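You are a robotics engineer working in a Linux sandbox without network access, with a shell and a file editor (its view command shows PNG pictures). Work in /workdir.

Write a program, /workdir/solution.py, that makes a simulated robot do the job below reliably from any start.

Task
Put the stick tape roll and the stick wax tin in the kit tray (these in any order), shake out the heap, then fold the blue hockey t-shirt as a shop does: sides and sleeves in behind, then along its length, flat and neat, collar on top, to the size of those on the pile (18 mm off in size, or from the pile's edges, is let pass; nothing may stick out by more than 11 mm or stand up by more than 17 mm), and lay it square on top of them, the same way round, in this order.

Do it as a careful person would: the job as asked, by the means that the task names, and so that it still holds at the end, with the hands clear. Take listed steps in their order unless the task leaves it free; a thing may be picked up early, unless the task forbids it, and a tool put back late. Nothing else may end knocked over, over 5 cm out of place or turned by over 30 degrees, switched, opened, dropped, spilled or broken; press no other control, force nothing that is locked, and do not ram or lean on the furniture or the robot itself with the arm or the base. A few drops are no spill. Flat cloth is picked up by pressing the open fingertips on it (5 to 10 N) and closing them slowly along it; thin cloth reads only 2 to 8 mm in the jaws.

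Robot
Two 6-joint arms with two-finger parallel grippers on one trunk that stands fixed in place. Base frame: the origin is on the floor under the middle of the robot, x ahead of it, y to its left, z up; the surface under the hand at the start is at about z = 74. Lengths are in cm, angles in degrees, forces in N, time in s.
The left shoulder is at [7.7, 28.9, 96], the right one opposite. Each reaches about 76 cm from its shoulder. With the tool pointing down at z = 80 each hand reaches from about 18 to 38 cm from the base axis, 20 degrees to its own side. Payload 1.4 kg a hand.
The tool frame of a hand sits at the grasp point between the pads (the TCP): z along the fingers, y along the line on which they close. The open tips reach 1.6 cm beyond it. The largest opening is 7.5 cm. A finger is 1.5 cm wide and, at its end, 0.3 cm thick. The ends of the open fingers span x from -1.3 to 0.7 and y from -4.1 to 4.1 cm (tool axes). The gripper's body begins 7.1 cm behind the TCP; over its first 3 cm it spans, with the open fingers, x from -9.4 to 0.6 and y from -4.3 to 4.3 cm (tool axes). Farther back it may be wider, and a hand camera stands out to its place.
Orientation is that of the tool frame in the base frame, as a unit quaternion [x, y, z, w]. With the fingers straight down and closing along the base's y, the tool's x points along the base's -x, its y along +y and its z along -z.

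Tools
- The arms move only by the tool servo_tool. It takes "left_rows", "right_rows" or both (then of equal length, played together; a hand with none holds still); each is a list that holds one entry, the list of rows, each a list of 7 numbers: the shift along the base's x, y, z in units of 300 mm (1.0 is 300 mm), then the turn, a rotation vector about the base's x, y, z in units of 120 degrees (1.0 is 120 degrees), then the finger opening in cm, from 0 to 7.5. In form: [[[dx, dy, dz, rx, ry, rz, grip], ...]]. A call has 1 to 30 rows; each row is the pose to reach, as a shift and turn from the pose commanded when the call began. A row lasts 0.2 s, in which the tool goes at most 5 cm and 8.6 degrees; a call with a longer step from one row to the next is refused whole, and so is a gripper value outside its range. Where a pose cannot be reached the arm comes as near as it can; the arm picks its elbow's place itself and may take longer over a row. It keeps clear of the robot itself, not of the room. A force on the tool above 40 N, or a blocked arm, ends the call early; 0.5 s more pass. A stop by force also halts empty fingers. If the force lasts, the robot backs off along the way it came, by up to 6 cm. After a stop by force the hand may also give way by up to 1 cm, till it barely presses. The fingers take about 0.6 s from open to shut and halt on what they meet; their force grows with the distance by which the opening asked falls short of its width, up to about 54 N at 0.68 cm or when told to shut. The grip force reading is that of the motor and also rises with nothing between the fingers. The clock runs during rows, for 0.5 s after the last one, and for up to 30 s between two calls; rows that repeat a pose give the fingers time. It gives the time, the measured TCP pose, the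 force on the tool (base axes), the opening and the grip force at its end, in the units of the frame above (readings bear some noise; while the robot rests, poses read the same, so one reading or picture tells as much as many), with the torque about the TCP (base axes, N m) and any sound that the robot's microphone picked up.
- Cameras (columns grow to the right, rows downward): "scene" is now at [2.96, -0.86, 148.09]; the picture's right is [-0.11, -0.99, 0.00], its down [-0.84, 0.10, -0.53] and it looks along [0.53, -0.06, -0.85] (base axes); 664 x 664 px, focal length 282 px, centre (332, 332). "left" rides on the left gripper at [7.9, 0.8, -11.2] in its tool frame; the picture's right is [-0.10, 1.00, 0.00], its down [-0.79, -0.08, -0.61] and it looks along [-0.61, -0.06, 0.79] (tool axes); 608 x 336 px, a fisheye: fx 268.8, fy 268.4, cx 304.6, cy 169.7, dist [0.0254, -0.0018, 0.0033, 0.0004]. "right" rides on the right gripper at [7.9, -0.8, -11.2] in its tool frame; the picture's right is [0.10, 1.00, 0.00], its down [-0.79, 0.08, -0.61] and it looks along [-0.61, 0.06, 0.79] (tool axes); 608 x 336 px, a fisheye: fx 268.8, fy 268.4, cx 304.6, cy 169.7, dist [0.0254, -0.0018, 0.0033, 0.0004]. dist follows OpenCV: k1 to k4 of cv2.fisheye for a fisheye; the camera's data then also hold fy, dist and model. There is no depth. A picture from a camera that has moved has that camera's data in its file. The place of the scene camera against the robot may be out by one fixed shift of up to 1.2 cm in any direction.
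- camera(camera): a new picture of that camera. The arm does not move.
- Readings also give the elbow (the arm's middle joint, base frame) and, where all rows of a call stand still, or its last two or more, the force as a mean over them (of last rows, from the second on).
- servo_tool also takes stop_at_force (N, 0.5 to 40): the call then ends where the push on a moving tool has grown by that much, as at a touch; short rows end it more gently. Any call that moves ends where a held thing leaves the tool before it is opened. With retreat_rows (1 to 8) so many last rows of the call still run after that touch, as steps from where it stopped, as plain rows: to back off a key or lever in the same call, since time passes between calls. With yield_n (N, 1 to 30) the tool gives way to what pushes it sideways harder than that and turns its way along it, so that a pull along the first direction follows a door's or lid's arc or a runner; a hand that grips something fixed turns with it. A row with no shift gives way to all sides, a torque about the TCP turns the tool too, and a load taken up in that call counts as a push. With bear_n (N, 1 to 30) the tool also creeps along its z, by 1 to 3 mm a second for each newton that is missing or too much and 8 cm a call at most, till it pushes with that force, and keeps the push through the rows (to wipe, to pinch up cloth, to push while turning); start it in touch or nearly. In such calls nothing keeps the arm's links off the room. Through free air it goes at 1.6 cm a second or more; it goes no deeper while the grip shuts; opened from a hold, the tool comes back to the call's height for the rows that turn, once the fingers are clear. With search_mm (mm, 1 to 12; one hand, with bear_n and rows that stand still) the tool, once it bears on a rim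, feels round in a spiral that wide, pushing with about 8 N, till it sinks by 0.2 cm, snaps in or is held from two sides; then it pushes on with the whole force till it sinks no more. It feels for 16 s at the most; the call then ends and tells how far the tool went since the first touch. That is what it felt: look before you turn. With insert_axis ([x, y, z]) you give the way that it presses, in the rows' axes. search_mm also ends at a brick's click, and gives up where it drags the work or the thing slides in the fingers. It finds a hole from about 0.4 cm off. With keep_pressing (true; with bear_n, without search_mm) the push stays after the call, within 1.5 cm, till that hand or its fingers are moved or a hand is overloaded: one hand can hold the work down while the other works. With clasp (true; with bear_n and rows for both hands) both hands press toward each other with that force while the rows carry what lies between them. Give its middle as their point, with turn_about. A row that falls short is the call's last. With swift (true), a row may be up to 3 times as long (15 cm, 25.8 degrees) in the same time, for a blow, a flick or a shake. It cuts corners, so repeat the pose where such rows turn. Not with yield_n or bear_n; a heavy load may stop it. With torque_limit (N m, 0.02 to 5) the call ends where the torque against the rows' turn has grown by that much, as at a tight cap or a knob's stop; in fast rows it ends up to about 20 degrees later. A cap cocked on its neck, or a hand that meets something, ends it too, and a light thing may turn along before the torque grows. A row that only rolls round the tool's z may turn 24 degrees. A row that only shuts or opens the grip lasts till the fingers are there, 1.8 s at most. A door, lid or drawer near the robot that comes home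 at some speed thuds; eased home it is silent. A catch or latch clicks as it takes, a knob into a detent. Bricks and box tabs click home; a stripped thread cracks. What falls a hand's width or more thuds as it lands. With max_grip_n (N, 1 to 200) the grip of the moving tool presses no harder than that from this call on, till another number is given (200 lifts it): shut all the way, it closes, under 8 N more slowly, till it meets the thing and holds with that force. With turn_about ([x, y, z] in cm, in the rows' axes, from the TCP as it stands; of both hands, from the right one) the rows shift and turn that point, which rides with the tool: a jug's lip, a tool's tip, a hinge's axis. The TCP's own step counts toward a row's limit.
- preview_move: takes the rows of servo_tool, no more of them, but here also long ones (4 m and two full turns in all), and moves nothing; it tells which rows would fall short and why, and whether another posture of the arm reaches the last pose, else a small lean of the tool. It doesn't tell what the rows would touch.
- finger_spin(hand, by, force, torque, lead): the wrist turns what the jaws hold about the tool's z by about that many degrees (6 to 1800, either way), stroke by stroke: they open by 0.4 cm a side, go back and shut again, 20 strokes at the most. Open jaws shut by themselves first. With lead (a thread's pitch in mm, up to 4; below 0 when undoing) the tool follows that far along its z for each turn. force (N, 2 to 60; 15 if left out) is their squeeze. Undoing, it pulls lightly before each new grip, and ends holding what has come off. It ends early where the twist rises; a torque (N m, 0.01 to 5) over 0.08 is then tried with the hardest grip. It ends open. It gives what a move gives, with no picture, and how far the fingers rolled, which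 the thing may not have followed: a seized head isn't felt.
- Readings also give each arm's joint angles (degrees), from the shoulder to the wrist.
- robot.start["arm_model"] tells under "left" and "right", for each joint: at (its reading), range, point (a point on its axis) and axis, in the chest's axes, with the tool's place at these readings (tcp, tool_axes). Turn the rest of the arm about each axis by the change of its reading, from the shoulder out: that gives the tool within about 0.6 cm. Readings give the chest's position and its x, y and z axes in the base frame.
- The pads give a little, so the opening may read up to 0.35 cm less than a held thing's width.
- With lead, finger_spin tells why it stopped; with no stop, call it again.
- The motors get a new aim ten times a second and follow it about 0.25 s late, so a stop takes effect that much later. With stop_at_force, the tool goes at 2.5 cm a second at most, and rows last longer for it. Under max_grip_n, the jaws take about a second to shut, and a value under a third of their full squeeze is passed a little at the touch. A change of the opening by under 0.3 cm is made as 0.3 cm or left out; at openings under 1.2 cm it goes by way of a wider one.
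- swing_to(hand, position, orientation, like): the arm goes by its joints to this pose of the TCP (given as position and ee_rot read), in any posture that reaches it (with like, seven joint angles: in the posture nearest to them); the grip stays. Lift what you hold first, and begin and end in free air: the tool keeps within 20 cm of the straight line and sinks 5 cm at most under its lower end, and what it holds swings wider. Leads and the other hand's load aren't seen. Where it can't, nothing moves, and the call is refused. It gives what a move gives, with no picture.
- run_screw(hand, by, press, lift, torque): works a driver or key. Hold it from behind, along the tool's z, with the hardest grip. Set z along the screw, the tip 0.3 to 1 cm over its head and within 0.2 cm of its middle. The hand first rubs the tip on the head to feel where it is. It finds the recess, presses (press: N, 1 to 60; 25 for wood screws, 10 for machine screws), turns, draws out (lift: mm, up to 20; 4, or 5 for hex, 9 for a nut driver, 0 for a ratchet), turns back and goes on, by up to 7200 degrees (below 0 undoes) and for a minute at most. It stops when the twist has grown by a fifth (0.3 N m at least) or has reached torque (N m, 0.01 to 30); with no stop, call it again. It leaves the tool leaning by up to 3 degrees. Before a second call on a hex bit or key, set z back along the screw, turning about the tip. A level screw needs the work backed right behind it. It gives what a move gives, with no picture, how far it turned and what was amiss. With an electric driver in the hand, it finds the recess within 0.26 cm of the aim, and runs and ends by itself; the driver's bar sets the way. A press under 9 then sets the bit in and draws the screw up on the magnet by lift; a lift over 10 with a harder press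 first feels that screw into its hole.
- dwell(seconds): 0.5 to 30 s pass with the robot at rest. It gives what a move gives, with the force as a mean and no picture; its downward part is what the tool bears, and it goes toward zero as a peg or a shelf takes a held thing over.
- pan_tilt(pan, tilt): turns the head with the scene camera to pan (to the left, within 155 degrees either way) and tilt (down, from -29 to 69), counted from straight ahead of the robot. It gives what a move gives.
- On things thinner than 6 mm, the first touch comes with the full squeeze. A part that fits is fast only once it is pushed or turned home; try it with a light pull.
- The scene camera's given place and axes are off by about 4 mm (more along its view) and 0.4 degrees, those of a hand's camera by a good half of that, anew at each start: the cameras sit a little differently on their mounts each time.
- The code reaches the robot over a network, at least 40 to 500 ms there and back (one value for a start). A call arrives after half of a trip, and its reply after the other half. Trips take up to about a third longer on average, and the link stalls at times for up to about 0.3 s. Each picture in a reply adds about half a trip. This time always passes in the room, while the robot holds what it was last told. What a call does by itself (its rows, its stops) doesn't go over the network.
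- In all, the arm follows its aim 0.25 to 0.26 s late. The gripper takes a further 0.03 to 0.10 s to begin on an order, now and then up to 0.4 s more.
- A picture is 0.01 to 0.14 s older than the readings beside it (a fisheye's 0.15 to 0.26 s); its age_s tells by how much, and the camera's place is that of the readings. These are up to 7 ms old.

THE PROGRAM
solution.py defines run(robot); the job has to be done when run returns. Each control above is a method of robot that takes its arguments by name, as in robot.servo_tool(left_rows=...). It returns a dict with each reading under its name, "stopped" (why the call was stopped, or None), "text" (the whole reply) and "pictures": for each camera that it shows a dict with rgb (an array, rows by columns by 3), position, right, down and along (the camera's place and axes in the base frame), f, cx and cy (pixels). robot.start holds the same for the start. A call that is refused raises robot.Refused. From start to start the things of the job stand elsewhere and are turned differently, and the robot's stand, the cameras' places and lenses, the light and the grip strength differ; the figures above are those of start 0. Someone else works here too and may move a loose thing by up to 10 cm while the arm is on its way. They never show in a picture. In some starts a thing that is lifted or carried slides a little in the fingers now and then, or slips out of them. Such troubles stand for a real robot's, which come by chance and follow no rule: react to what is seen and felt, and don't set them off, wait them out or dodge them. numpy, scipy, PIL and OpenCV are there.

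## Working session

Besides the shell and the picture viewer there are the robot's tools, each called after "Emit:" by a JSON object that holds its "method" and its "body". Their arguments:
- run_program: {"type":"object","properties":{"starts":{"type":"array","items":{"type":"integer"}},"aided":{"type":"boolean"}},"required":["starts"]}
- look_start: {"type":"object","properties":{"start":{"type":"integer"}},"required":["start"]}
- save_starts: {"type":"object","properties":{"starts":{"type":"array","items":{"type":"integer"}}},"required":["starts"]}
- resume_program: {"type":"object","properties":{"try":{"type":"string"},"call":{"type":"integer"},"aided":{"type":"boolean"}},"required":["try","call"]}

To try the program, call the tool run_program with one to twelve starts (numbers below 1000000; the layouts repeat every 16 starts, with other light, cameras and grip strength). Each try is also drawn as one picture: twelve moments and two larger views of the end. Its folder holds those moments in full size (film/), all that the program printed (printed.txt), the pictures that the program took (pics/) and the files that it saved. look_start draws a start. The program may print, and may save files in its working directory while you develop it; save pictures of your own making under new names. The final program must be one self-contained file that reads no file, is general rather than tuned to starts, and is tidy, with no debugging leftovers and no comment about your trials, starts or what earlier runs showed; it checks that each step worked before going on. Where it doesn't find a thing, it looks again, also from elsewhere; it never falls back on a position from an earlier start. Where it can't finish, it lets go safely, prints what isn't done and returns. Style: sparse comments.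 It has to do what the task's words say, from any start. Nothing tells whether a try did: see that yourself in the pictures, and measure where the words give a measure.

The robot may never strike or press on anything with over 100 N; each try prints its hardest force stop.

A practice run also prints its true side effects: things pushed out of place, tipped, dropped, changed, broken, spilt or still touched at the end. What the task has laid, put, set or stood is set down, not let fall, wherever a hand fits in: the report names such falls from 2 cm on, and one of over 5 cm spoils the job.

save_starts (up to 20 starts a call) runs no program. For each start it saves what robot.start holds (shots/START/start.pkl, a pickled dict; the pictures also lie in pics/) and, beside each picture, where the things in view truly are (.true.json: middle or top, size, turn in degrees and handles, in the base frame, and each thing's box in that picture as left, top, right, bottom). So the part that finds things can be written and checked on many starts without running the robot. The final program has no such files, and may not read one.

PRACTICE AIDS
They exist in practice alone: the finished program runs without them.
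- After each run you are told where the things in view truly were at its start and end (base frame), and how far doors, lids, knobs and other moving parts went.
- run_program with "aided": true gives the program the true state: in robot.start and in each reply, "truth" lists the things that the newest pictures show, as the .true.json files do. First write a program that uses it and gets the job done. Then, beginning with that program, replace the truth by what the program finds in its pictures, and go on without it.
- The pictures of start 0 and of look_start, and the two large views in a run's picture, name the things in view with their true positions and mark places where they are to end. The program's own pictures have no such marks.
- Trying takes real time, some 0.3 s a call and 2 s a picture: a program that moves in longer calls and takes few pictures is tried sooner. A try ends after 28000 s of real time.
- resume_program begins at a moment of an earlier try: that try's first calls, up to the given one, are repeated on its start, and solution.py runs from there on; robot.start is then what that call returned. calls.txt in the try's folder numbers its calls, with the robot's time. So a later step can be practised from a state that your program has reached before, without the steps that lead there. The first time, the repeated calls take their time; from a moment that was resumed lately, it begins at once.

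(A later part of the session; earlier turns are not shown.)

```bash
cd /workdir/dev; cat things.py moves.py
```

```text
# ---------------------------------------------------------------- tape roll and wax tin

GRASP_Z = TABLE + 2.3
HEAD = (-18, 55)


def look_for(A, find):
    """find(view) in the usual view, then with the arms farther off, then with the head turned."""
    A.park()
    found = find(A.scene())
    if found is None:
        A.park(angle=85)
        for pan, tilt in (HEAD, (15, 50), (-45, 50), (0, 69), (-15, 35)):
            A.robot.pan_tilt(pan=pan, tilt=tilt)
            found = find(A.scene())
            if found is not None:
                break
        A.robot.pan_tilt(pan=HEAD[0], tilt=HEAD[1])
    return found


def choose_slot(tray, hand, taken):
    """A place in the tray, in its own axes, that leaves room for the other thing."""
    slots = np.array([(a, b) for a in np.arange(-4, 4.1, 0.5) for b in np.arange(-1.6, 1.7, 0.8)])
    far = stretch_to(hand, tray(*slots.T))
    cost = 0.4 * np.maximum(far - 61, 0) ** 2 + np.abs(slots[:, 1]) + 1.5 * np.maximum(np.abs(slots[:, 0]) - 3.5, 0)
    others = slots if taken is None else tray.local(taken)[None]
    total = cost[:, None] + (cost if taken is None else 0) + 2.0 * np.maximum(7.2 - norm(slots[:, None] - others), 0) ** 2
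    i, j = np.unravel_index(total.argmin(), total.shape)
    return slots[j if taken is None and far[j] > far[i] else i]


def holding_point(p, R, z):
    return xyz(p - 0.6 * R[:2, 2] + 0.3 * R[:2, 0], z)


def plan_carry(hand, p, target, obstacles):
    """Cost and tool axes for taking a round thing at p and for setting it down, still level, at target."""
    room, options = outside_by(obstacles), []
    for pitch in range(0, 46, 5):
        puts = [(tip, tool(radial(hand, target), pitch + tip)) for tip in (0, 5, 10, 15) if pitch + tip <= 50]
        puts = [(tip, R) for tip, R in puts if min(margin(hand, holding_point(target, R, GRASP_Z + h), R) for h in (0.5, 5)) >= 3]
        for off in range(-75, 76, 15) if puts else ():
            take = tool(radial(hand, p) + off, pitch)
            at = holding_point(p, take, GRASP_Z)
            if min(margin(hand, at + h * UP, take) for h in (0, 6)) >= 3:
                *fingers, camera = sample(room, to_cell([p + 4.2 * take[:2, 1], p - 4.2 * take[:2, 1], (at + take @ CAMERA)[:2]]), 9)
                cost = (0.1 * pitch + 0.6 * puts[0][0] + 0.03 * abs(off) + 4 * sum(max(2.0 - f, 0) for f in fingers)
                        + 0.15 * max(pitch - 25, 0) * max(4.0 - max(camera, 0), 0))
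                options.append((cost, take, puts[0][1]))
    return min(options, key=lambda o: o[0], default=None)


def take_round(A, hand, name, p, take):
    A.travel({hand: (holding_point(p + A.offset[hand], take, GRASP_Z + 5.5), take, 7.5)}, clear=TABLE + 14)
    for look in range(4):
        A.last = A.robot.dwell(seconds=0.5)
        seen = find_round(A.close_up(hand), name, A.edge - 1, p)
        if seen is None or norm(seen - p) > 3.2:
            raise Trouble(f'the {name} is not where it was')
        miss = holding_point(seen, take, GRASP_Z + 3.0) - A.pos(hand)
        log('  seen', seen - p, 'miss', miss)  # DEV
        if look and abs(miss @ take[:, 1]) < 0.4 and norm(miss) < 1.0:
            break
        A.move(hand, A.cmd[hand][0] + miss, n=3)
    A.offset[hand] = seen - p
    A.move(hand, A.cmd[hand][0] + miss - 3.0 * UP, n=4, stop_at_force=14)
    if A.pos(hand)[2] > GRASP_Z + 1.2:
        raise Trouble(f'a finger came down on the {name}')
    A.move(hand, grip=0, max_grip_n=36)
    state(A, hand, 'gripped')  # DEV
    if abs(A.width(hand) - ROUND[name][1]) > 0.8:
        raise Trouble(f'the {name} is not in the fingers')


def put_round(A, hand, name, slot, take, put):
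    size, level = ROUND[name][1], A.pos(hand)[2]
    for _ in range(3):
        over = holding_point(A.tray(*slot) + A.offset[hand], put, level + 5.5)
        A.travel({hand: (over, leaned(hand, over, put), 0)}, clear=level + 5.5)
        seen = find_tray(A.scene(), A.edge, A.tray)
        log('  tray', A.tray.o, A.tray.yaw, seen and (seen.o, seen.yaw))  # DEV
        if seen is not None and norm(seen(*slot) - A.tray(*slot)) < 1.5:
            break
        A.tray = look_for(A, lambda view: find_tray(view, A.edge)) or A.tray
        slot = slot if norm(A.tray(*slot) - over[:2]) < norm(A.tray(*-slot) - over[:2]) else -slot
        put = rot(UP, radial(hand, A.tray(*slot)) - yaw_of(put)) @ put
    rest = level + 0.5 + 2.5 * abs(take[2, 2] - put[2, 2])
    for share in (1, 0.4):
        if abs(A.width(hand) - size) > 1.0:
            raise Trouble(f'the {name} slipped out')
        low = holding_point(A.tray(*slot * share) + A.offset[hand], put, rest) + A.cmd[hand][0] - A.pos(hand)
        put = leaned(hand, low + 4.5 * UP, put, 1.0)
        A.move(hand, low + 4.5 * UP, put, n=2)
        A.move(hand, low, n=5, stop_at_force=10)
        state(A, hand, 'put')  # DEV
        if A.pos(hand)[2] < rest + 1.2:
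            break
        A.move(hand, xyz(A.cmd[hand][0], rest + 4.5), n=2)
    else:
        raise Trouble(f'the {name} does not go down in the tray')
    A.move(hand, grip=min(size + 1.0, 7.5), max_grip_n=200)
    over = A.cmd[hand][0] + 8 * UP - 2 * xyz(put[:, 2], 0)
    A.move(hand, over, leaned(hand, over, put), n=4)


def stow(A, name, p, taken):
    view = A.scene()
    obstacles = (view.plan('blue') | view.plan('yellow', TABLE + 2) | view.plan('teal', ROUND_TOP)
                 | view.plan('dark', ROUND_TOP - 1) & (GRID[..., 0] > A.edge))
    obstacles &= norm(GRID - p) > ROUND[name][1] / 2 + 1.2
    options = []
    for hand in SIDE:
        slot = choose_slot(A.tray, hand, taken)
        plan = plan_carry(hand, p, A.tray(*slot), obstacles)
        options += [(*plan, hand, slot)] if plan else []
    if not options:
        raise Trouble(f'no arm reaches both the {name} and the tray')
    _, take, put, hand, slot = min(options, key=lambda o: o[0])
    log(name, hand, p, slot, 'take', take[:, 2], 'put', put[:, 2])  # DEV
    try:
        take_round(A, hand, name, p, take)
        put_round(A, hand, name, slot, take, put)
    except Trouble:
        if A.grip[hand] == 0:
            if A.width(hand) > 2:
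                A.travel({hand: (holding_point(p + A.offset[hand], take, GRASP_Z + 1.5), take, 0)}, clear=GRASP_Z + 5.5)
                A.move(hand, xyz(A.cmd[hand][0], GRASP_Z), n=3, stop_at_force=10)
            A.move(hand, grip=7.5, max_grip_n=200)
        raise


def stow_both(A):
    """Returns the names of the things that are not seen in the tray."""
    for attempt in range(9):
        A.tray = look_for(A, lambda view: find_tray(view, A.edge))
        places = {name: look_for(A, lambda view: find_round(view, name, A.edge)) for name in ROUND}
        places = {name: p for name, p in places.items() if p is not None and A.tray}
        inside = {name: p for name, p in places.items() if distance_to_box(A.tray, np.subtract(TRAY, ROUND[name][1]), p) < 0.5}
        left = [name for name in places if name not in inside]
        log('things', A.tray and A.tray.o, places)  # DEV
        if len(inside) == len(ROUND) or attempt == 8 or (attempt > 1 and not left):
            return [name for name in ROUND if name not in inside]
        try:
            if left:
                name = left[attempt % len(left)]
                stow(A, name, places[name], next(iter(inside.values()), None))
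        except Trouble as trouble:
            print('Trying again:', trouble)
            log('TROUBLE', trouble)  # DEV


# ---------------------------------------------------------------- handling cloth

HOVER = 2.8
PITCHES = (0, 6, -6, 12, -12, 18, -18, 24, 29, 33, 37, 40, 43)


def can_stand(A, hand, p, R, spare=0.0):
    """Whether the fingertips can come down at p, and spare cm farther out."""
    at = xyz(p + A.offset[hand], TABLE) - TIP * R[:, 2]
    camera = at + R @ CAMERA
    if A.tray and camera[2] < TABLE + 7 and distance_to_box(A.tray, TRAY, camera) < 3.5:
        return False
    return all(margin(hand, at + d, R) >= 2.5 for d in (xyz(spare * dirv(radial(hand, at)), 0), HOVER * UP - [1.4, 0, 0]))


def stance(A, hand, points, yaw, slack=40, turn=0.0, both_ways=True):
    """Cost and tool axes for the fingertips to stand level at the points, closing across the line of yaw or nearly."""
    points, found = np.reshape(points, (-1, 2)), [(math.inf, None)]
    for off in range(-slack, slack + 1, 10):
        for facing in (yaw + off, yaw + off + 180)[:1 + both_ways]:
            turned = abs(wrap(facing + turn / 2 - radial(hand, points.mean(0))))
            for pitch, spare in ((pitch, spare) for spare in (2.0, 0.7) for pitch in PITCHES if turned < 112):
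                stands = [(p, tool(facing + t, pitch)) for p, t in zip(points, np.linspace(0, turn, len(points)))]
                if all(can_stand(A, hand, p, R, spare) for p, R in stands):
                    gap = min(gap_between(**{**A.cmd, hand: (xyz(p + A.offset[hand], TABLE) - TIP * R[:, 2], R)}) for p, R in stands)
                    cost = abs(off) * min(1, 45 / slack) ** 2 + 0.8 * abs(pitch) + 0.1 * turned - 15 * spare + 20 * max(3 - gap, 0)
                    found.append((cost, stands[0][1]))
                    break
    return min(found, key=lambda f: f[0])


def pitch_of(R):
    return math.degrees(math.asin(R[:2, 2] @ dirv(yaw_of(R))))


def sight(A, hand, p, R, mask, height):
    """Learns how far from the scene camera's places the hand finds the cloth. A low view tells little about distance."""
    shift, misfit = shift_of_outline(A.close_up(hand), mask, p, A.offset[hand], height + A.floor[hand])
    log('  outline', hand, 'at', p, 'was', A.offset[hand], 'now', shift, 'misfit', misfit, 'pitch', pitch_of(R), 'yaw', yaw_of(R))  # DEV
    if misfit < 0.9 and norm(shift) < 6:
        facing = dirv(yaw_of(R))
        A.offset[hand] = shift + facing * (facing @ (A.offset[hand] - shift)) * np.clip((pitch_of(R) - 10) / 45, 0, 0.65)
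    elif height < 0.5:
        raise Trouble('the t-shirt is not where it was')


def touch(A, hand, p, R, opening, mask=None, thick=0.3, force=6, tilt=0):
    """Sets the open fingertips on the cloth; with a mask, the hand's camera corrects the place first."""
    if R is None:
        raise Trouble('the cloth is out of reach')
    over = xyz(p + A.offset[hand], TABLE + thick + HOVER) - TIP * R[:, 2]
    if norm(over - A.cmd[hand][0]) < 6:
        A.move(hand, over, R, opening, n=2)
    else:
        A.travel({hand: (over, R, opening)}, clear=TABLE + 10 + 2 * thick)
    if mask is not None:
        sight(A, hand, p, R, mask, thick)
    steeper = (tool(yaw_of(R), pitch) for pitch in np.arange(pitch_of(R), 47, 2))
    R = rot(xyz(dirv(yaw_of(R)), 0), tilt) @ next((R2 for R2 in steeper if can_stand(A, hand, p, R2, 1.2)), R)
    aim = xyz(p + A.offset[hand] - 1.8 * R[:2, 2], TABLE + A.floor[hand] + 0.6)
    low = A.tip(hand) + aim - A.felt_tip(hand) - TIP * R[:, 2]
    before = A.last[hand + '_ft_force'][2]
    A.play({hand: [(low + lift * UP, R, opening) for lift in (1.2 + thick, 0.6, 0)]})
    for _ in range(3):
        A.play({hand: [A.now(hand)] * 4}, bear_n=force)
        if A.last[hand + '_ft_force'][2] - before > 0.4 * force:
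            break
    A.floor[hand] = float(np.clip(A.felt_tip(hand)[2] - TABLE - 0.2, -0.3, 1.2))
    state(A, hand, 'touch'); log('    off aim', (A.felt_tip(hand) - aim))  # DEV


def holds(A, hand):
    return A.grip[hand] == 0 and 0.03 < A.width(hand) < 2.5


def pinch(A, hand, p, yaw, inward, mask, opening=2.6, thick=0.3, **leeway):
    """Pinches the cloth at p; after a miss, farther in, wider and tilted. Returns the point that the inner finger took."""
    usual = A.offset[hand]
    for force, tilt in ((6, 0), (8, 5), (8, -5), (10, 0)):
        R = stance(A, hand, p, yaw, **leeway)[1]
        touch(A, hand, p, R, opening, mask, thick, force, tilt)
        at, R = A.cmd[hand]
        openings = [*np.arange(opening - 0.6, 1.25, -0.6), 0, 0]
        A.play({hand: [(at + 0.02 * (-1) ** i * UP, R, g) for i, g in enumerate(openings)]}, bear_n=force)
        if A.width(hand) > 1.2:
            A.move(hand, grip=0, n=3)
        state(A, hand, 'closed' if holds(A, hand) else f'MISS{tilt}')  # DEV
        if holds(A, hand):
            A.offset[hand] = (A.offset[hand] + usual) / 2
            return p + R[:2, 1] * np.sign(R[:2, 1] @ inward) * opening / 2
        A.move(hand, grip=opening)
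        p, opening = p + inward, opening + 0.4
    raise Trouble('the cloth does not come up in the fingers')


def make_way(A, hand, shift=(0, 0)):
    """Raises what the hand holds a little and leans the wrist out of the other arm's way."""
    p, R = A.cmd[hand]
    A.move(hand, *giving_way(hand, p + xyz(shift, 2.0), tool(yaw_of(R)), 28), n=3)


def check_hold(A, hands):
    if not all(holds(A, h) for h in hands):
        raise Trouble('the cloth has slipped from the fingers')


def carry(A, paths, step=3.5, **options):
    if not A.glide(paths, step, **options):
        if max(norm(A.felt_tip(h) - points[-1]) for h, (points, _) in paths.items()) > 3.5:
            raise Trouble('the move with the cloth was cut short')
    check_hold(A, paths)


def nudge(A, shifts, step=1.5):
    carry(A, {h: ([A.tip(h) + shift], A.cmd[h][1]) for h, shift in shifts.items()}, step)


def to_height(A, hand, height):
    return UP * (TABLE + A.floor[hand] + height - A.felt_tip(hand)[2])


def let_go(A, onward, opening=2.5):
    """Opens, strokes on along the given shifts to uncurl the cloth's end, and lifts."""
    rows = {}
    for h, shift in onward.items():
        tip, R = A.tip(h), A.cmd[h][1]
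        way = [tip + xyz(shift, 0) * k + UP * z for k, z in ((0.5, 0.1), (1, 0.4), (1.2, 3), (1.2, 7))]
        rows[h] = [(*A.cmd[h], opening)] + [(*tip_pose(h, p, R, 1.0), opening) for p in way]
    A.play(kept_apart(rows) if len(rows) == 2 else rows)


def set_down(A, hands, height=3.0):
    if hands:
        A.glide({h: ([A.tip(h) + UP * min(to_height(A, h, height)[2], -0.1)], A.cmd[h][1]) for h in hands})
        let_go(A, {h: (0, 0) for h in hands}, 4.0)


def slide(A, points, turn=0.0):
    """Presses on the folded cloth at the first point and draws it over the table through the others."""
    yaw = heading(points[1] - points[0]) + 90 * bool(turn)
    options = {h: stance(A, h, [points[0], *through(points, n=3)], yaw, 30, turn) for h in SIDE}
    hand = min(options, key=lambda h: options[h][0])
    touch(A, hand, points[0], options[hand][1], 7.0, force=4)
    (at, R), way = A.cmd[hand], through([*points, points[-1] + 1.5 * unit(points[-1] - points[-2])], 1.8) - points[0]
    for part in np.array_split(np.arange(len(way)), math.ceil(len(way) / 28)):
        A.play({hand: [(at + xyz(way[i], 0), rot(UP, turn * (i + 1) / len(way)) @ R, 7.0) for i in part]}, bear_n=4)
    state(A, hand, 'slid'); log('    wanted', points[-1] + A.offset[hand])  # DEV
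    A.play({hand: [(*tip_pose(hand, A.tip(hand) + z * UP, A.cmd[hand][1], 1.0), 7.0) for z in (2, 6)]})
```

```bash
cd /workdir/dev; cat fold.py tow.py
```

```text
# ---------------------------------------------------------------- where to fold

HALF = {'left': 9.7, 'right': 10.1}
HELD = {'left': (1.6, 15.4), 'right': (33.8, 21.9)}
LENGTH = 48.6


def strain(hand, points, height=0.0, facing=None):
    """How awkward it is for the fingertips to be at the points."""
    points = np.reshape(points, (-1, 2))
    if facing is not None:
        height -= 0.13 * beyond(abs(wrap(facing - radial(hand, points[0]), 180)), 15)
    far = stretch_to(hand, points)
    over = beyond(far, 58 + height)
    return float((over + 0.5 * over ** 2 + 4 * beyond(22 + 0.4 * np.clip(far - 44, 0, 16), points[:, 0])).sum())


def crowding(A, points, room):
    short = [beyond(room, distance_to_box(box, size, points).min()) for box, size in ((A.tray, TRAY), (A.pile, PILE)) if box]
    return float(sum(3 * s + 1.5 * s ** 2 for s in short))


def side_cost(A, G, s, spare=0.0):
    """For taking up the side s of the t-shirt at G: the left hand has the hem corner, the right the cuff."""
    hem, cuff = G(1.5 - spare, s * 16.7), G(33.2, s * 23.1)
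    return (strain('left', hem, np.interp(hem[0], (30, 50), (-5, 0))) + strain('right', cuff, 1.5) + 6 * beyond(A.edge + 1.5, min(hem[0], cuff[0]))
            + crowding(A, np.array([hem, cuff]), 5))


def turned_in_cost(G, s):
    return sum(strain(h, G(a, s * (2 * HALF[h] - b - 1.5)), 3) for h, (a, b) in HELD.items())


def shoulder_sides(G):
    """The side of the strip that each hand takes. When it lies across, the right hand has the farther one."""
    return SIDE if G.yaw > -55 else {'left': -1, 'right': 1}


def shoulder_pull(A, G):
    """How far the strip at G has to slide toward its hem for both hands to reach its shoulders, and at what cost."""
    def cost(pull):
        corners = {h: (G(46.4 - pull, s * 9.5), G.yaw - s * 32) for h, s in shoulder_sides(G).items()}
        return (sum(strain(h, p, -1, facing) + 6 * beyond(A.edge + 1, p[0]) for h, (p, facing) in corners.items())
                + beyond(A.edge - 13, G(-pull, 0)[0]) ** 1.5 + 0.15 * pull + 2 * (pull > 0))

    pull = min(range(0, 45, 2), key=cost)
    return pull, cost(pull)


def rolling_place(A, G):
    """How far along its length the strip at G has to move for the last fold, and at what cost."""
    def cost(ahead):
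        hands = sum(strain(h, G(ahead + 44, s * 8.3), 12 + 6 * math.sin(math.radians(G.yaw))) + strain(h, G(ahead + 5, s * 8.3), 2)
                    for h, s in shoulder_sides(G).items())
        return hands + 0.6 * (beyond(A.edge + 0.5, G(ahead, np.array([-10, 10]))[:, 0]) ** 1.5).sum() + 0.03 * ahead

    ahead = min(range(-40, 36, 2), key=cost)
    return ahead, cost(ahead)


def strip_cost(A, G):
    pull, awkward = shoulder_pull(A, G)
    rim = np.concatenate([G(np.arange(-pull, 52, 3.0), b) for b in (-10.4, 10.4)])
    return awkward + rolling_place(A, G)[1] + crowding(A, rim, 2.5)


def swung(G, turn):
    return Frame(Frame(G(12, 0), G.yaw + turn)(-12, 0), G.yaw + turn)


def strip_swing(A, G):
    """By how much the strip's collar end has to swing to the left first, and at what cost."""
    return min(((turn, strip_cost(A, swung(G, turn)) + 12 * (turn > 0) + 0.2 * turn) for turn in (0, *range(15, int(10 - G.yaw), 10))),
               key=lambda t: t[1])


def best_frame(cost, starts):
    def score(q):
        return -cost(Frame(q, q[2]))

    q, value = max((climb(score, q, (2, 3, 4), 3) for q in sorted(starts, key=score)[-2:]), key=lambda f: f[1])
    return Frame(q, q[2]), -value


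def place_for_folding(A, F):
    """Where to draw the open t-shirt by its left side, so that all the folds are within reach."""
    def cost(G):
        return (strain('right', G(33.8, 19.4), 13) + turned_in_cost(G, 1) + side_cost(A, G, -1, 1.0) + turned_in_cost(G, -1)
                + strip_cost(A, G) + 6 * beyond(A.edge + 0.5, G(0, 10)[0]) + 0.1 * norm(G.o - F.o) + 0.25 * abs(G.yaw - F.yaw))

    return best_frame(cost, [(A.edge + x, y, yaw) for x in (2, 5, 8) for y in range(-16, 5, 4) for yaw in (-24, -16, -8, 0)])


def place_for_laying(A):
    """Where to lay the shaken t-shirt, its collar to the right."""
    def cost(G):
        near = G(np.array([0, LENGTH]), -10.2)[:, 0]
        rim = through(HALF_SHIRT, 3.0).T
        return (side_cost(A, G, 1) + 0.25 * crowding(A, G(*rim), 1.0) + 2 * crowding(A, G(rim[0], np.minimum(rim[1], 10.2)), 1.5)
                + 0.3 * min(strip_cost(A, G), 90) + 0.3 * abs(G.yaw + 90)
                + (2.5 * beyond(max(A.edge + 1, 26), near) ** 1.5 + beyond(near, A.edge + 2)).sum())

    return best_frame(cost, [(max(A.edge, 25) + 11, y, -90) for y in range(-12, 24, 4)])


# ---------------------------------------------------------------- folding

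def make_room(A, F, mask):
    """Draws the open t-shirt to the right if its left cuff is out of reach."""
    def cost(G):
        return side_cost(A, G, 1) + 0.4 * norm(G.o - F.o) + crowding(A, G(*(HALF_SHIRT * [1, -1]).T), 1.5)

    G = min((Frame(F(-back, -right), F.yaw) for right in range(14) for back in range(right // 3 + 1)), key=cost)
    log('room', G.o - F.o, cost(F), cost(G))  # DEV
    if cost(F) - cost(G) < 6:
        return False
    way = unit(F.local(G.o))
    pinch(A, 'right', F(25.3 - 16.7 * way[0] / way[1], -16.7), F.yaw, 0.6 * F.v, mask)
    carry(A, {'right': ([A.tip('right') + xyz((G.o - F.o) * k, 1.2) for k in (0.2, 1)], A.cmd['right'][1])}, 1.5)
    let_go(A, {'right': -2 * F.v})
    return True


def take_side(A, F, mask, s):
    """Returns the points of the t-shirt that the hands hold, as (a, distance from the middle line)."""
    cuff = Frame(F(32.6, s * 24.23), F.yaw + s * 28)
    seam = [p for p in F(np.arange(1.5, 10), np.full(9, s * 16.7)) if p[0] > A.edge + 0.5]
    corner = next((p for p in seam if stance(A, 'left', p - 0.5, F.yaw + s * 25, 50)[1] is not None), F(10, s * 16.7))
    held = {'left': pinch(A, 'left', corner, F.yaw + s * 25, 0.3 * F.u - 0.5 * s * F.v, mask, slack=50)}
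    make_way(A, 'left', -s * F.v)
    held['right'] = pinch(A, 'right', cuff(0, -s * 1.3), cuff.yaw, -0.6 * s * cuff.v, mask)
    return {h: F.local(p) * [1, s] for h, p in held.items()}


def turn_in(A, G, s, held, aim):
    """Folds the held side over, the hands' cameras telling how wide the flap is."""
    paths = {}
    for (h, (a, b)), slant in zip(held.items(), (20, 28)):
        first, crest = A.tip(h), 1.7 + 0.58 * (b - HALF[h])
        end = G(a + 0.4, s * (2 * aim[h] - b + 2.7), 2.6 + A.floor[h]) + xyz(A.offset[h], 0)
        arch = [xyz(first + (end - first) * t, max(TABLE + A.floor[h] + crest * k, first[2] * (t < 0.6)))
                for t, k in ((0.1, 0.5), (0.28, 0.9), (0.5, 1), (0.78, 0.72))]
        paths[h] = ([*arch, end], facing_within(h, end, G.yaw - s * slant))
    carry(A, paths, 3.0)
    facts(A, 'held', True)  # DEV
    for look in range(2):
        shifts = {}
        for h, (a, b) in held.items():
            view, tip, z = A.close_up(h), A.felt_tip(h)[:2], 0.6 + A.floor[h]
            flap = middling(cloth_ends(view, tip + np.arange(-5, 4.1)[:, None] * G.u, s * G.v, z, b - 3))
            wide = 0.75 * (look == 0) if flap is None else b - 1.5 - flap - aim[h]
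            if h == 'left':
                hem = middling(cloth_ends(view, tip - s * np.arange(2.5, 6)[:, None] * G.v, -G.u, z - 0.3, 8))
                along = 0.0 if hem is None else np.clip(a + 0.4 - hem, -3, 3)
            log('  flap', h, 'held', a, b, 'flap', flap, 'wide', wide, 'hem', hem)  # DEV
            shifts[h] = xyz(along * G.u - s * G.v * np.clip(1.8 * wide, -3, 6), 0) + to_height(A, h, 2.0)
        if look and max(map(norm, shifts.values())) < 1.0:
            break
        nudge(A, shifts)
    let_go(A, {h: -2.5 * s * G.v for h in SIDE})
    return G


def fold_first_side(A, view, mask, F):
    if make_room(A, F, mask):
        return F
    G, cost = place_for_folding(A, F)
    log('place', G.o, G.yaw, cost, shoulder_pull(A, G))  # DEV
    held = take_side(A, F, mask, 1)
    ends = {h: G(a, b - 0.22 * z, z) + xyz(A.offset[h], 0) for (h, (a, b)), z in zip(held.items(), (4.0, 11.5))}
    carry(A, {h: ([xyz(0.8 * A.tip(h) + 0.2 * end, end[2]), end], tool(G.yaw)) for h, end in ends.items()}, 2.0)
    facts(A, 'drawn', True)  # DEV
    return turn_in(A, G, 1, held, {'left': HALF['left'] - 1.0, 'right': HALF['right'] - 0.3})


def fold_line(view, F, s):
    """How far the cloth goes to the side s at the hem and at the sleeves."""
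    return [middling(cloth_ends(view, F(a, 0 * a), s * F.v, 0.8, 32)) for a in (np.arange(1.5, 12), np.arange(28.0, 44))]


def fold_second_side(A, view, mask, F):
    """Makes up for what the first fold is too wide or too narrow."""
    s = min((1, -1), key=lambda s: fold_line(view, F, s)[1] or 99)
    aim = {h: HALF[h] - 0.3 * (h == 'left') + np.clip(HALF[h] - (first or HALF[h]), -2.0, 2.0) for h, first in zip(SIDE, fold_line(view, F, s))}
    log('   first', cloth_ends(view, F(np.arange(1.5, 48, 3), np.zeros(16)), s * F.v, 0.8, 22), aim)  # DEV
    return turn_in(A, F, -s, take_side(A, F, mask, -s), aim)


def fold_strip(A, view, mask, F):
    """Moves the strip if it has to, or else folds it along its length."""
    turn, pull = strip_swing(A, F)[0], shoulder_pull(A, F)[0]
    log('pull', pull, 'turn', turn, strip_cost(A, F), rolling_place(A, F))  # DEV
    if turn:
        slide(A, [swung(F, t)(38, 0) for t in np.linspace(0, turn, 10)], turn)
        return swung(F, turn)
    if pull:
        a = next((a for a in range(6 + pull // 3, 44) if F(a - pull, 0)[0] > max(A.edge + 2.5, 24)), 44)
        slide(A, [F(a, 0), F(a - pull, 0)])
        return F
    points = GRID[mask]
    for h, s in shoulder_sides(F).items():
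        out = dirv(F.yaw + s * 58)
        corner = points[np.argsort(points @ out)[-6:]].mean(0)
        pinch(A, h, corner - OPT.get('inset', 1.6) * out, F.yaw - s * 32, -0.6 * out, mask, OPT.get('corner', 3.0), 0.9, slack=20)
        if h == 'left' and s < 0:
            make_way(A, h)
    return roll_over(A, F)


def roll_over(A, F):
    """Draws the strip into place and rolls its upper half over the lower, low enough to keep the sleeves in."""
    sides = shoulder_sides(F)
    a, b = np.array([F.local(A.felt_tip(h) - xyz(A.offset[h], 0)) for h in SIDE]).T
    span, yaws = abs(b[0] - b[1]) / 2 - 0.2, {h: yaw_of(A.cmd[h][1]) for h in SIDE}

    def over(G, way, face=85):
        return {h: ([G(a, s * span, z + A.floor[h]) + xyz(A.offset[h], 0) for a, z in way],
                    facing_within(h, G(way[-1][0], s * span), yaws[h] + wrap(G.yaw - s * face - yaws[h], 180))) for h, s in sides.items()}

    draw = max(rolling_place(A, Frame(F(0, b.mean()), F.yaw))[0], 1)
    H = Frame(F(draw, b.mean()), F.yaw)
    carry(A, over(H, [(a.mean() - draw + 1, 3), (44, 8)], 32), 2.5)
    lower = A.scene().plan('blue', TABLE + 0.6) & drawn(H(np.array([4, 22, 22, 4]), np.array([-18, -18, 18, 18])))
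    facts(A, 'ahead'); log('HEM', 'draw', draw, H.o, H.yaw, 'span', span, area(lower))  # DEV
    if area(lower) > 320:
        seen = oblong(GRID[lower], F.yaw)[0]
        log('HEM', seen.o, seen.yaw)  # DEV
        if abs(seen.yaw - F.yaw) < 14 and abs(H.local(seen.o)[1]) < 6:
            H = Frame(seen(-4, 0), seen.yaw)
    carry(A, over(H, [(35, 7.5), (24, 7.5)]), 3.5)
    carry(A, over(H, [(15, 8), (9, 7.5)]), 3.5)
    for look in range(2):
        to_hem, to_side = {}, {}
        for h, s in sides.items():
            view, tip, z = A.close_up(h), A.felt_tip(h)[:2], 0.6 + A.floor[h]
            hem = middling(cloth_ends(view, tip - s * np.arange(0.0, 4)[:, None] * H.v, -H.u, z, 15))
            to_hem[h] = H.local(tip - A.offset[h])[0] if hem is None else hem
            to_side[s] = middling(cloth_ends(view, tip - (to_hem[h] - np.arange(0.7, 3, 0.5))[:, None] * H.u, s * H.v, z, 6))
            log('  sights', h, hem, to_side[s], H.local(tip - A.offset[h]))  # DEV
        sideways = 0.0 if None in to_side.values() else np.clip((to_side[1] - to_side[-1]) / 2, -2.5, 2.5)
        if look: break  # DEV
        ends = {h: A.tip(h) + xyz(H.u * (OPT.get('short', 5.0) - to_hem[h]) + H.v * sideways, 0) for h in SIDE}
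        carry(A, {h: ([end, end + to_height(A, h, 2.8)], A.cmd[h][1]) for h, end in ends.items()}, 1.5)
    facts(A, 'down', True)  # DEV
    let_go(A, {h: -OPT.get('brush', 2.5) * H.u for h in SIDE})
    return Frame(H(24, 0), H.yaw + 180)


# ---------------------------------------------------------------- onto the pile

STACKED = object()


def towing_path(A, start, goal, trail):
    """The hand's places and headings that take the point trailing it from start to goal, each (point, heading)."""
    t = np.linspace(0, 1, 41)
    distance = norm(goal[0] - start[0])

    def roll(q):
        headings = np.interp(t, np.linspace(0, 1, 9), [start[1], *q[1:], goal[1]])
        steps = dirv((headings[1:] + headings[:-1]) / 2) * q[0] / 40
        points = start[0] + np.r_[[[0, 0]], np.cumsum(steps, 0)]
        return points + trail * dirv(headings), headings, points

    def residuals(q):
        hand, headings, points = roll(q)
        late = 1 + 2 * np.clip(1.5 - (1 - t[1:]) * distance / 16, 0, 1)
        return np.r_[6 * (points[-1] - goal[0]), 2 * beyond(stretch_to('right', hand), 70), 0.15 * (q[0] - distance),
                     0.06 * late * np.diff(headings), beyond(min(A.edge + 8, start[0][0]), points[:, 0])]

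    bearing = goal[1] + wrap(heading(goal[0] - start[0]) - goal[1])
    guess = np.interp(np.arange(1, 8), (0, 3, 5, 8), (start[1], bearing, bearing, goal[1]))
    bounds = ([0, *(guess - 30 - 2 * distance)], [1.6 * distance + 5, *(guess + 30 + 2 * distance)])
    return roll(least_squares(residuals, [distance, *guess], bounds=bounds).x)


def stack(A, view, mask, F):
    """Tows the folded t-shirt by a corner at its fold, so that it swings round and comes to lie on the pile."""
    A.park('right', angle=85)
    view = A.scene()
    A.pile = pile = find_pile(view) or A.pile
    mask = view.cloth(1.2)
    F, length, sides = oblong(GRID[mask], F.yaw)
    size = np.array([length, np.median(np.diff(sides))])
    facts(A, 'packet'); log('PACKET', F.o, F.yaw, size, 'print', print_area(view, mask, 2.0), 'pile', pile.o, pile.yaw, '\n', sides.T)  # DEV
    F, goal = Frame(F(length / 2, 0), F.yaw), Frame(pile(0.5, 0), pile.yaw + 1.6)
    held = np.array([1.5 - length / 2, np.median(sides[:3, 0]) + 1.5])
    reach, slant = norm(held), heading(held)
    trail = reach + 77 / reach

    def trailing(P, lead=0.0):
        return P(*held) - trail * dirv(P.yaw + slant - lead), P.yaw + slant - lead

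    def cost(back):
        P = Frame(F(-back, 0), F.yaw)
        hand, headings, _ = towing_path(A, trailing(P), trailing(goal, 3.5), trail)
        swept = [box_corners(Frame(p - reach * dirv(a), a - slant), size, [0]) for p, a in zip(hand[:20], headings)]
        hit = beyond(2.0, distance_to_box(A.tray, TRAY, np.concatenate(swept)).min()) if A.tray else 0
        return strain('right', P(*held), 0, P.yaw + slant) + 6 * hit + 0.2 * back + 6 * (back > 0) + crowding(A, P(*held), 8)

    back = min((0, *range(6, 40, 4)), key=cost)
    log('back', back, [round(cost(b)) for b in (0, *range(6, 40, 4))])  # DEV
    if back:
        slide(A, [F(-2, 0), F(-2 - back, 0)])
        return F
    pinch(A, 'right', F(*held), F.yaw + slant, -0.6 * dirv(F.yaw + slant), mask, OPT.get('tow', 5.0), 1.2, slack=20)
    twist = wrap(yaw_of(A.cmd['right'][1]) - F.yaw - slant)

    def ground(points):
        drape = PILE_TOP * np.clip(1.15 - distance_to_box(pile, PILE, points) / 8, 0, 1)
        return np.maximum(drape, A.felt_tip('right')[2] - TABLE - 1.2 - 0.4 * norm(points - F(*held)))

    for stop in OPT.get('stops', (32, 15, 7, 0)):
        hand, headings, points = towing_path(A, trailing(F), trailing(goal, 3.5), trail)
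        left = np.linspace(1, 0, len(points)) * norm(np.diff(points, axis=0)).sum()
        n = max(int((left >= stop).sum()), 2)
        hand += A.tip('right')[:2] - hand[0]
        hand = base_of('right') + (hand - base_of('right')) * np.minimum(1, 71 / stretch_to('right', hand))[:, None]
        lift = np.clip(np.maximum((14 - distance_to_box(pile, PILE, hand)) / 9, (stretch_to('right', hand) - 56) / 10), 0, 1)
        z = TABLE + A.floor['right'] + 1.8 + lift * np.interp(left, (3, 14), (PILE_TOP, OPT.get('lift', 5.5)))
        way = through(np.c_[hand, z, headings / 20][:n], 3.0)
        rows = [(*tip_pose('right', p[:3], facing_within('right', p, 20 * p[3] + twist), 3), 0) for p in way]
        A.play({'right': rows})
        check_hold(A, ['right'])
        guess = Frame(points[n - 1] + (trail - reach) * dirv(headings[n - 1]), headings[n - 1] - slant)
        F = guess
        F, cover = fit_packet(A.scene(), guess, size, ground)
        if cover < 0.6 or abs(F.yaw - guess.yaw) > 35:
            F = guess
        facts(A, 'tow'); state(A, 'right', 'tow'); log('TOW', stop, 'guess', goal.local(guess.o), guess.yaw - goal.yaw, 'seen', goal.local(F.o), F.yaw - goal.yaw, 'cover', cover)  # DEV
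    for _ in range(2):
        along, across = Frame(F.o, F.yaw + slant).local(goal.o)
        share = (trail - reach) / trail
        swing = (across * share + math.radians(goal.yaw - F.yaw) * trail * 0.35) / (share ** 2 + 0.35)
        shift = Frame((0, 0), F.yaw + slant)(np.clip(0.8 * along, -2.5, 0.0), 0.8 * swing)
        if norm(shift) < 0.5 or cover < 0.6:
            break
        nudge(A, {'right': xyz(shift * min(1, 4 / norm(shift)), 0)})
        F, cover = fit_packet(A.scene(), F, size, ground)
        log('TRIM', shift, 'seen', goal.local(F.o), F.yaw - goal.yaw, 'cover', cover)  # DEV
    A.close_up('right')  # DEV
    let_go(A, {'right': (0, 0)}, 3.5)
    A.park(angle=85)
    F, cover = fit_packet(A.scene(), F, size, ground=lambda points: np.full(len(points), PILE_TOP))
    facts(A, 'end'); log('END', goal.local(F.o), F.yaw - goal.yaw, cover)  # DEV
    A.travel({'right': (*tip_pose('right', xyz(pile.o + 2 * dirv(radial('right', pile.o)), TABLE + 20), tool(radial('right', pile.o), -10)), 7.5)}); A.close_up('right'); A.park(angle=85)  # DEV
    return STACKED
```

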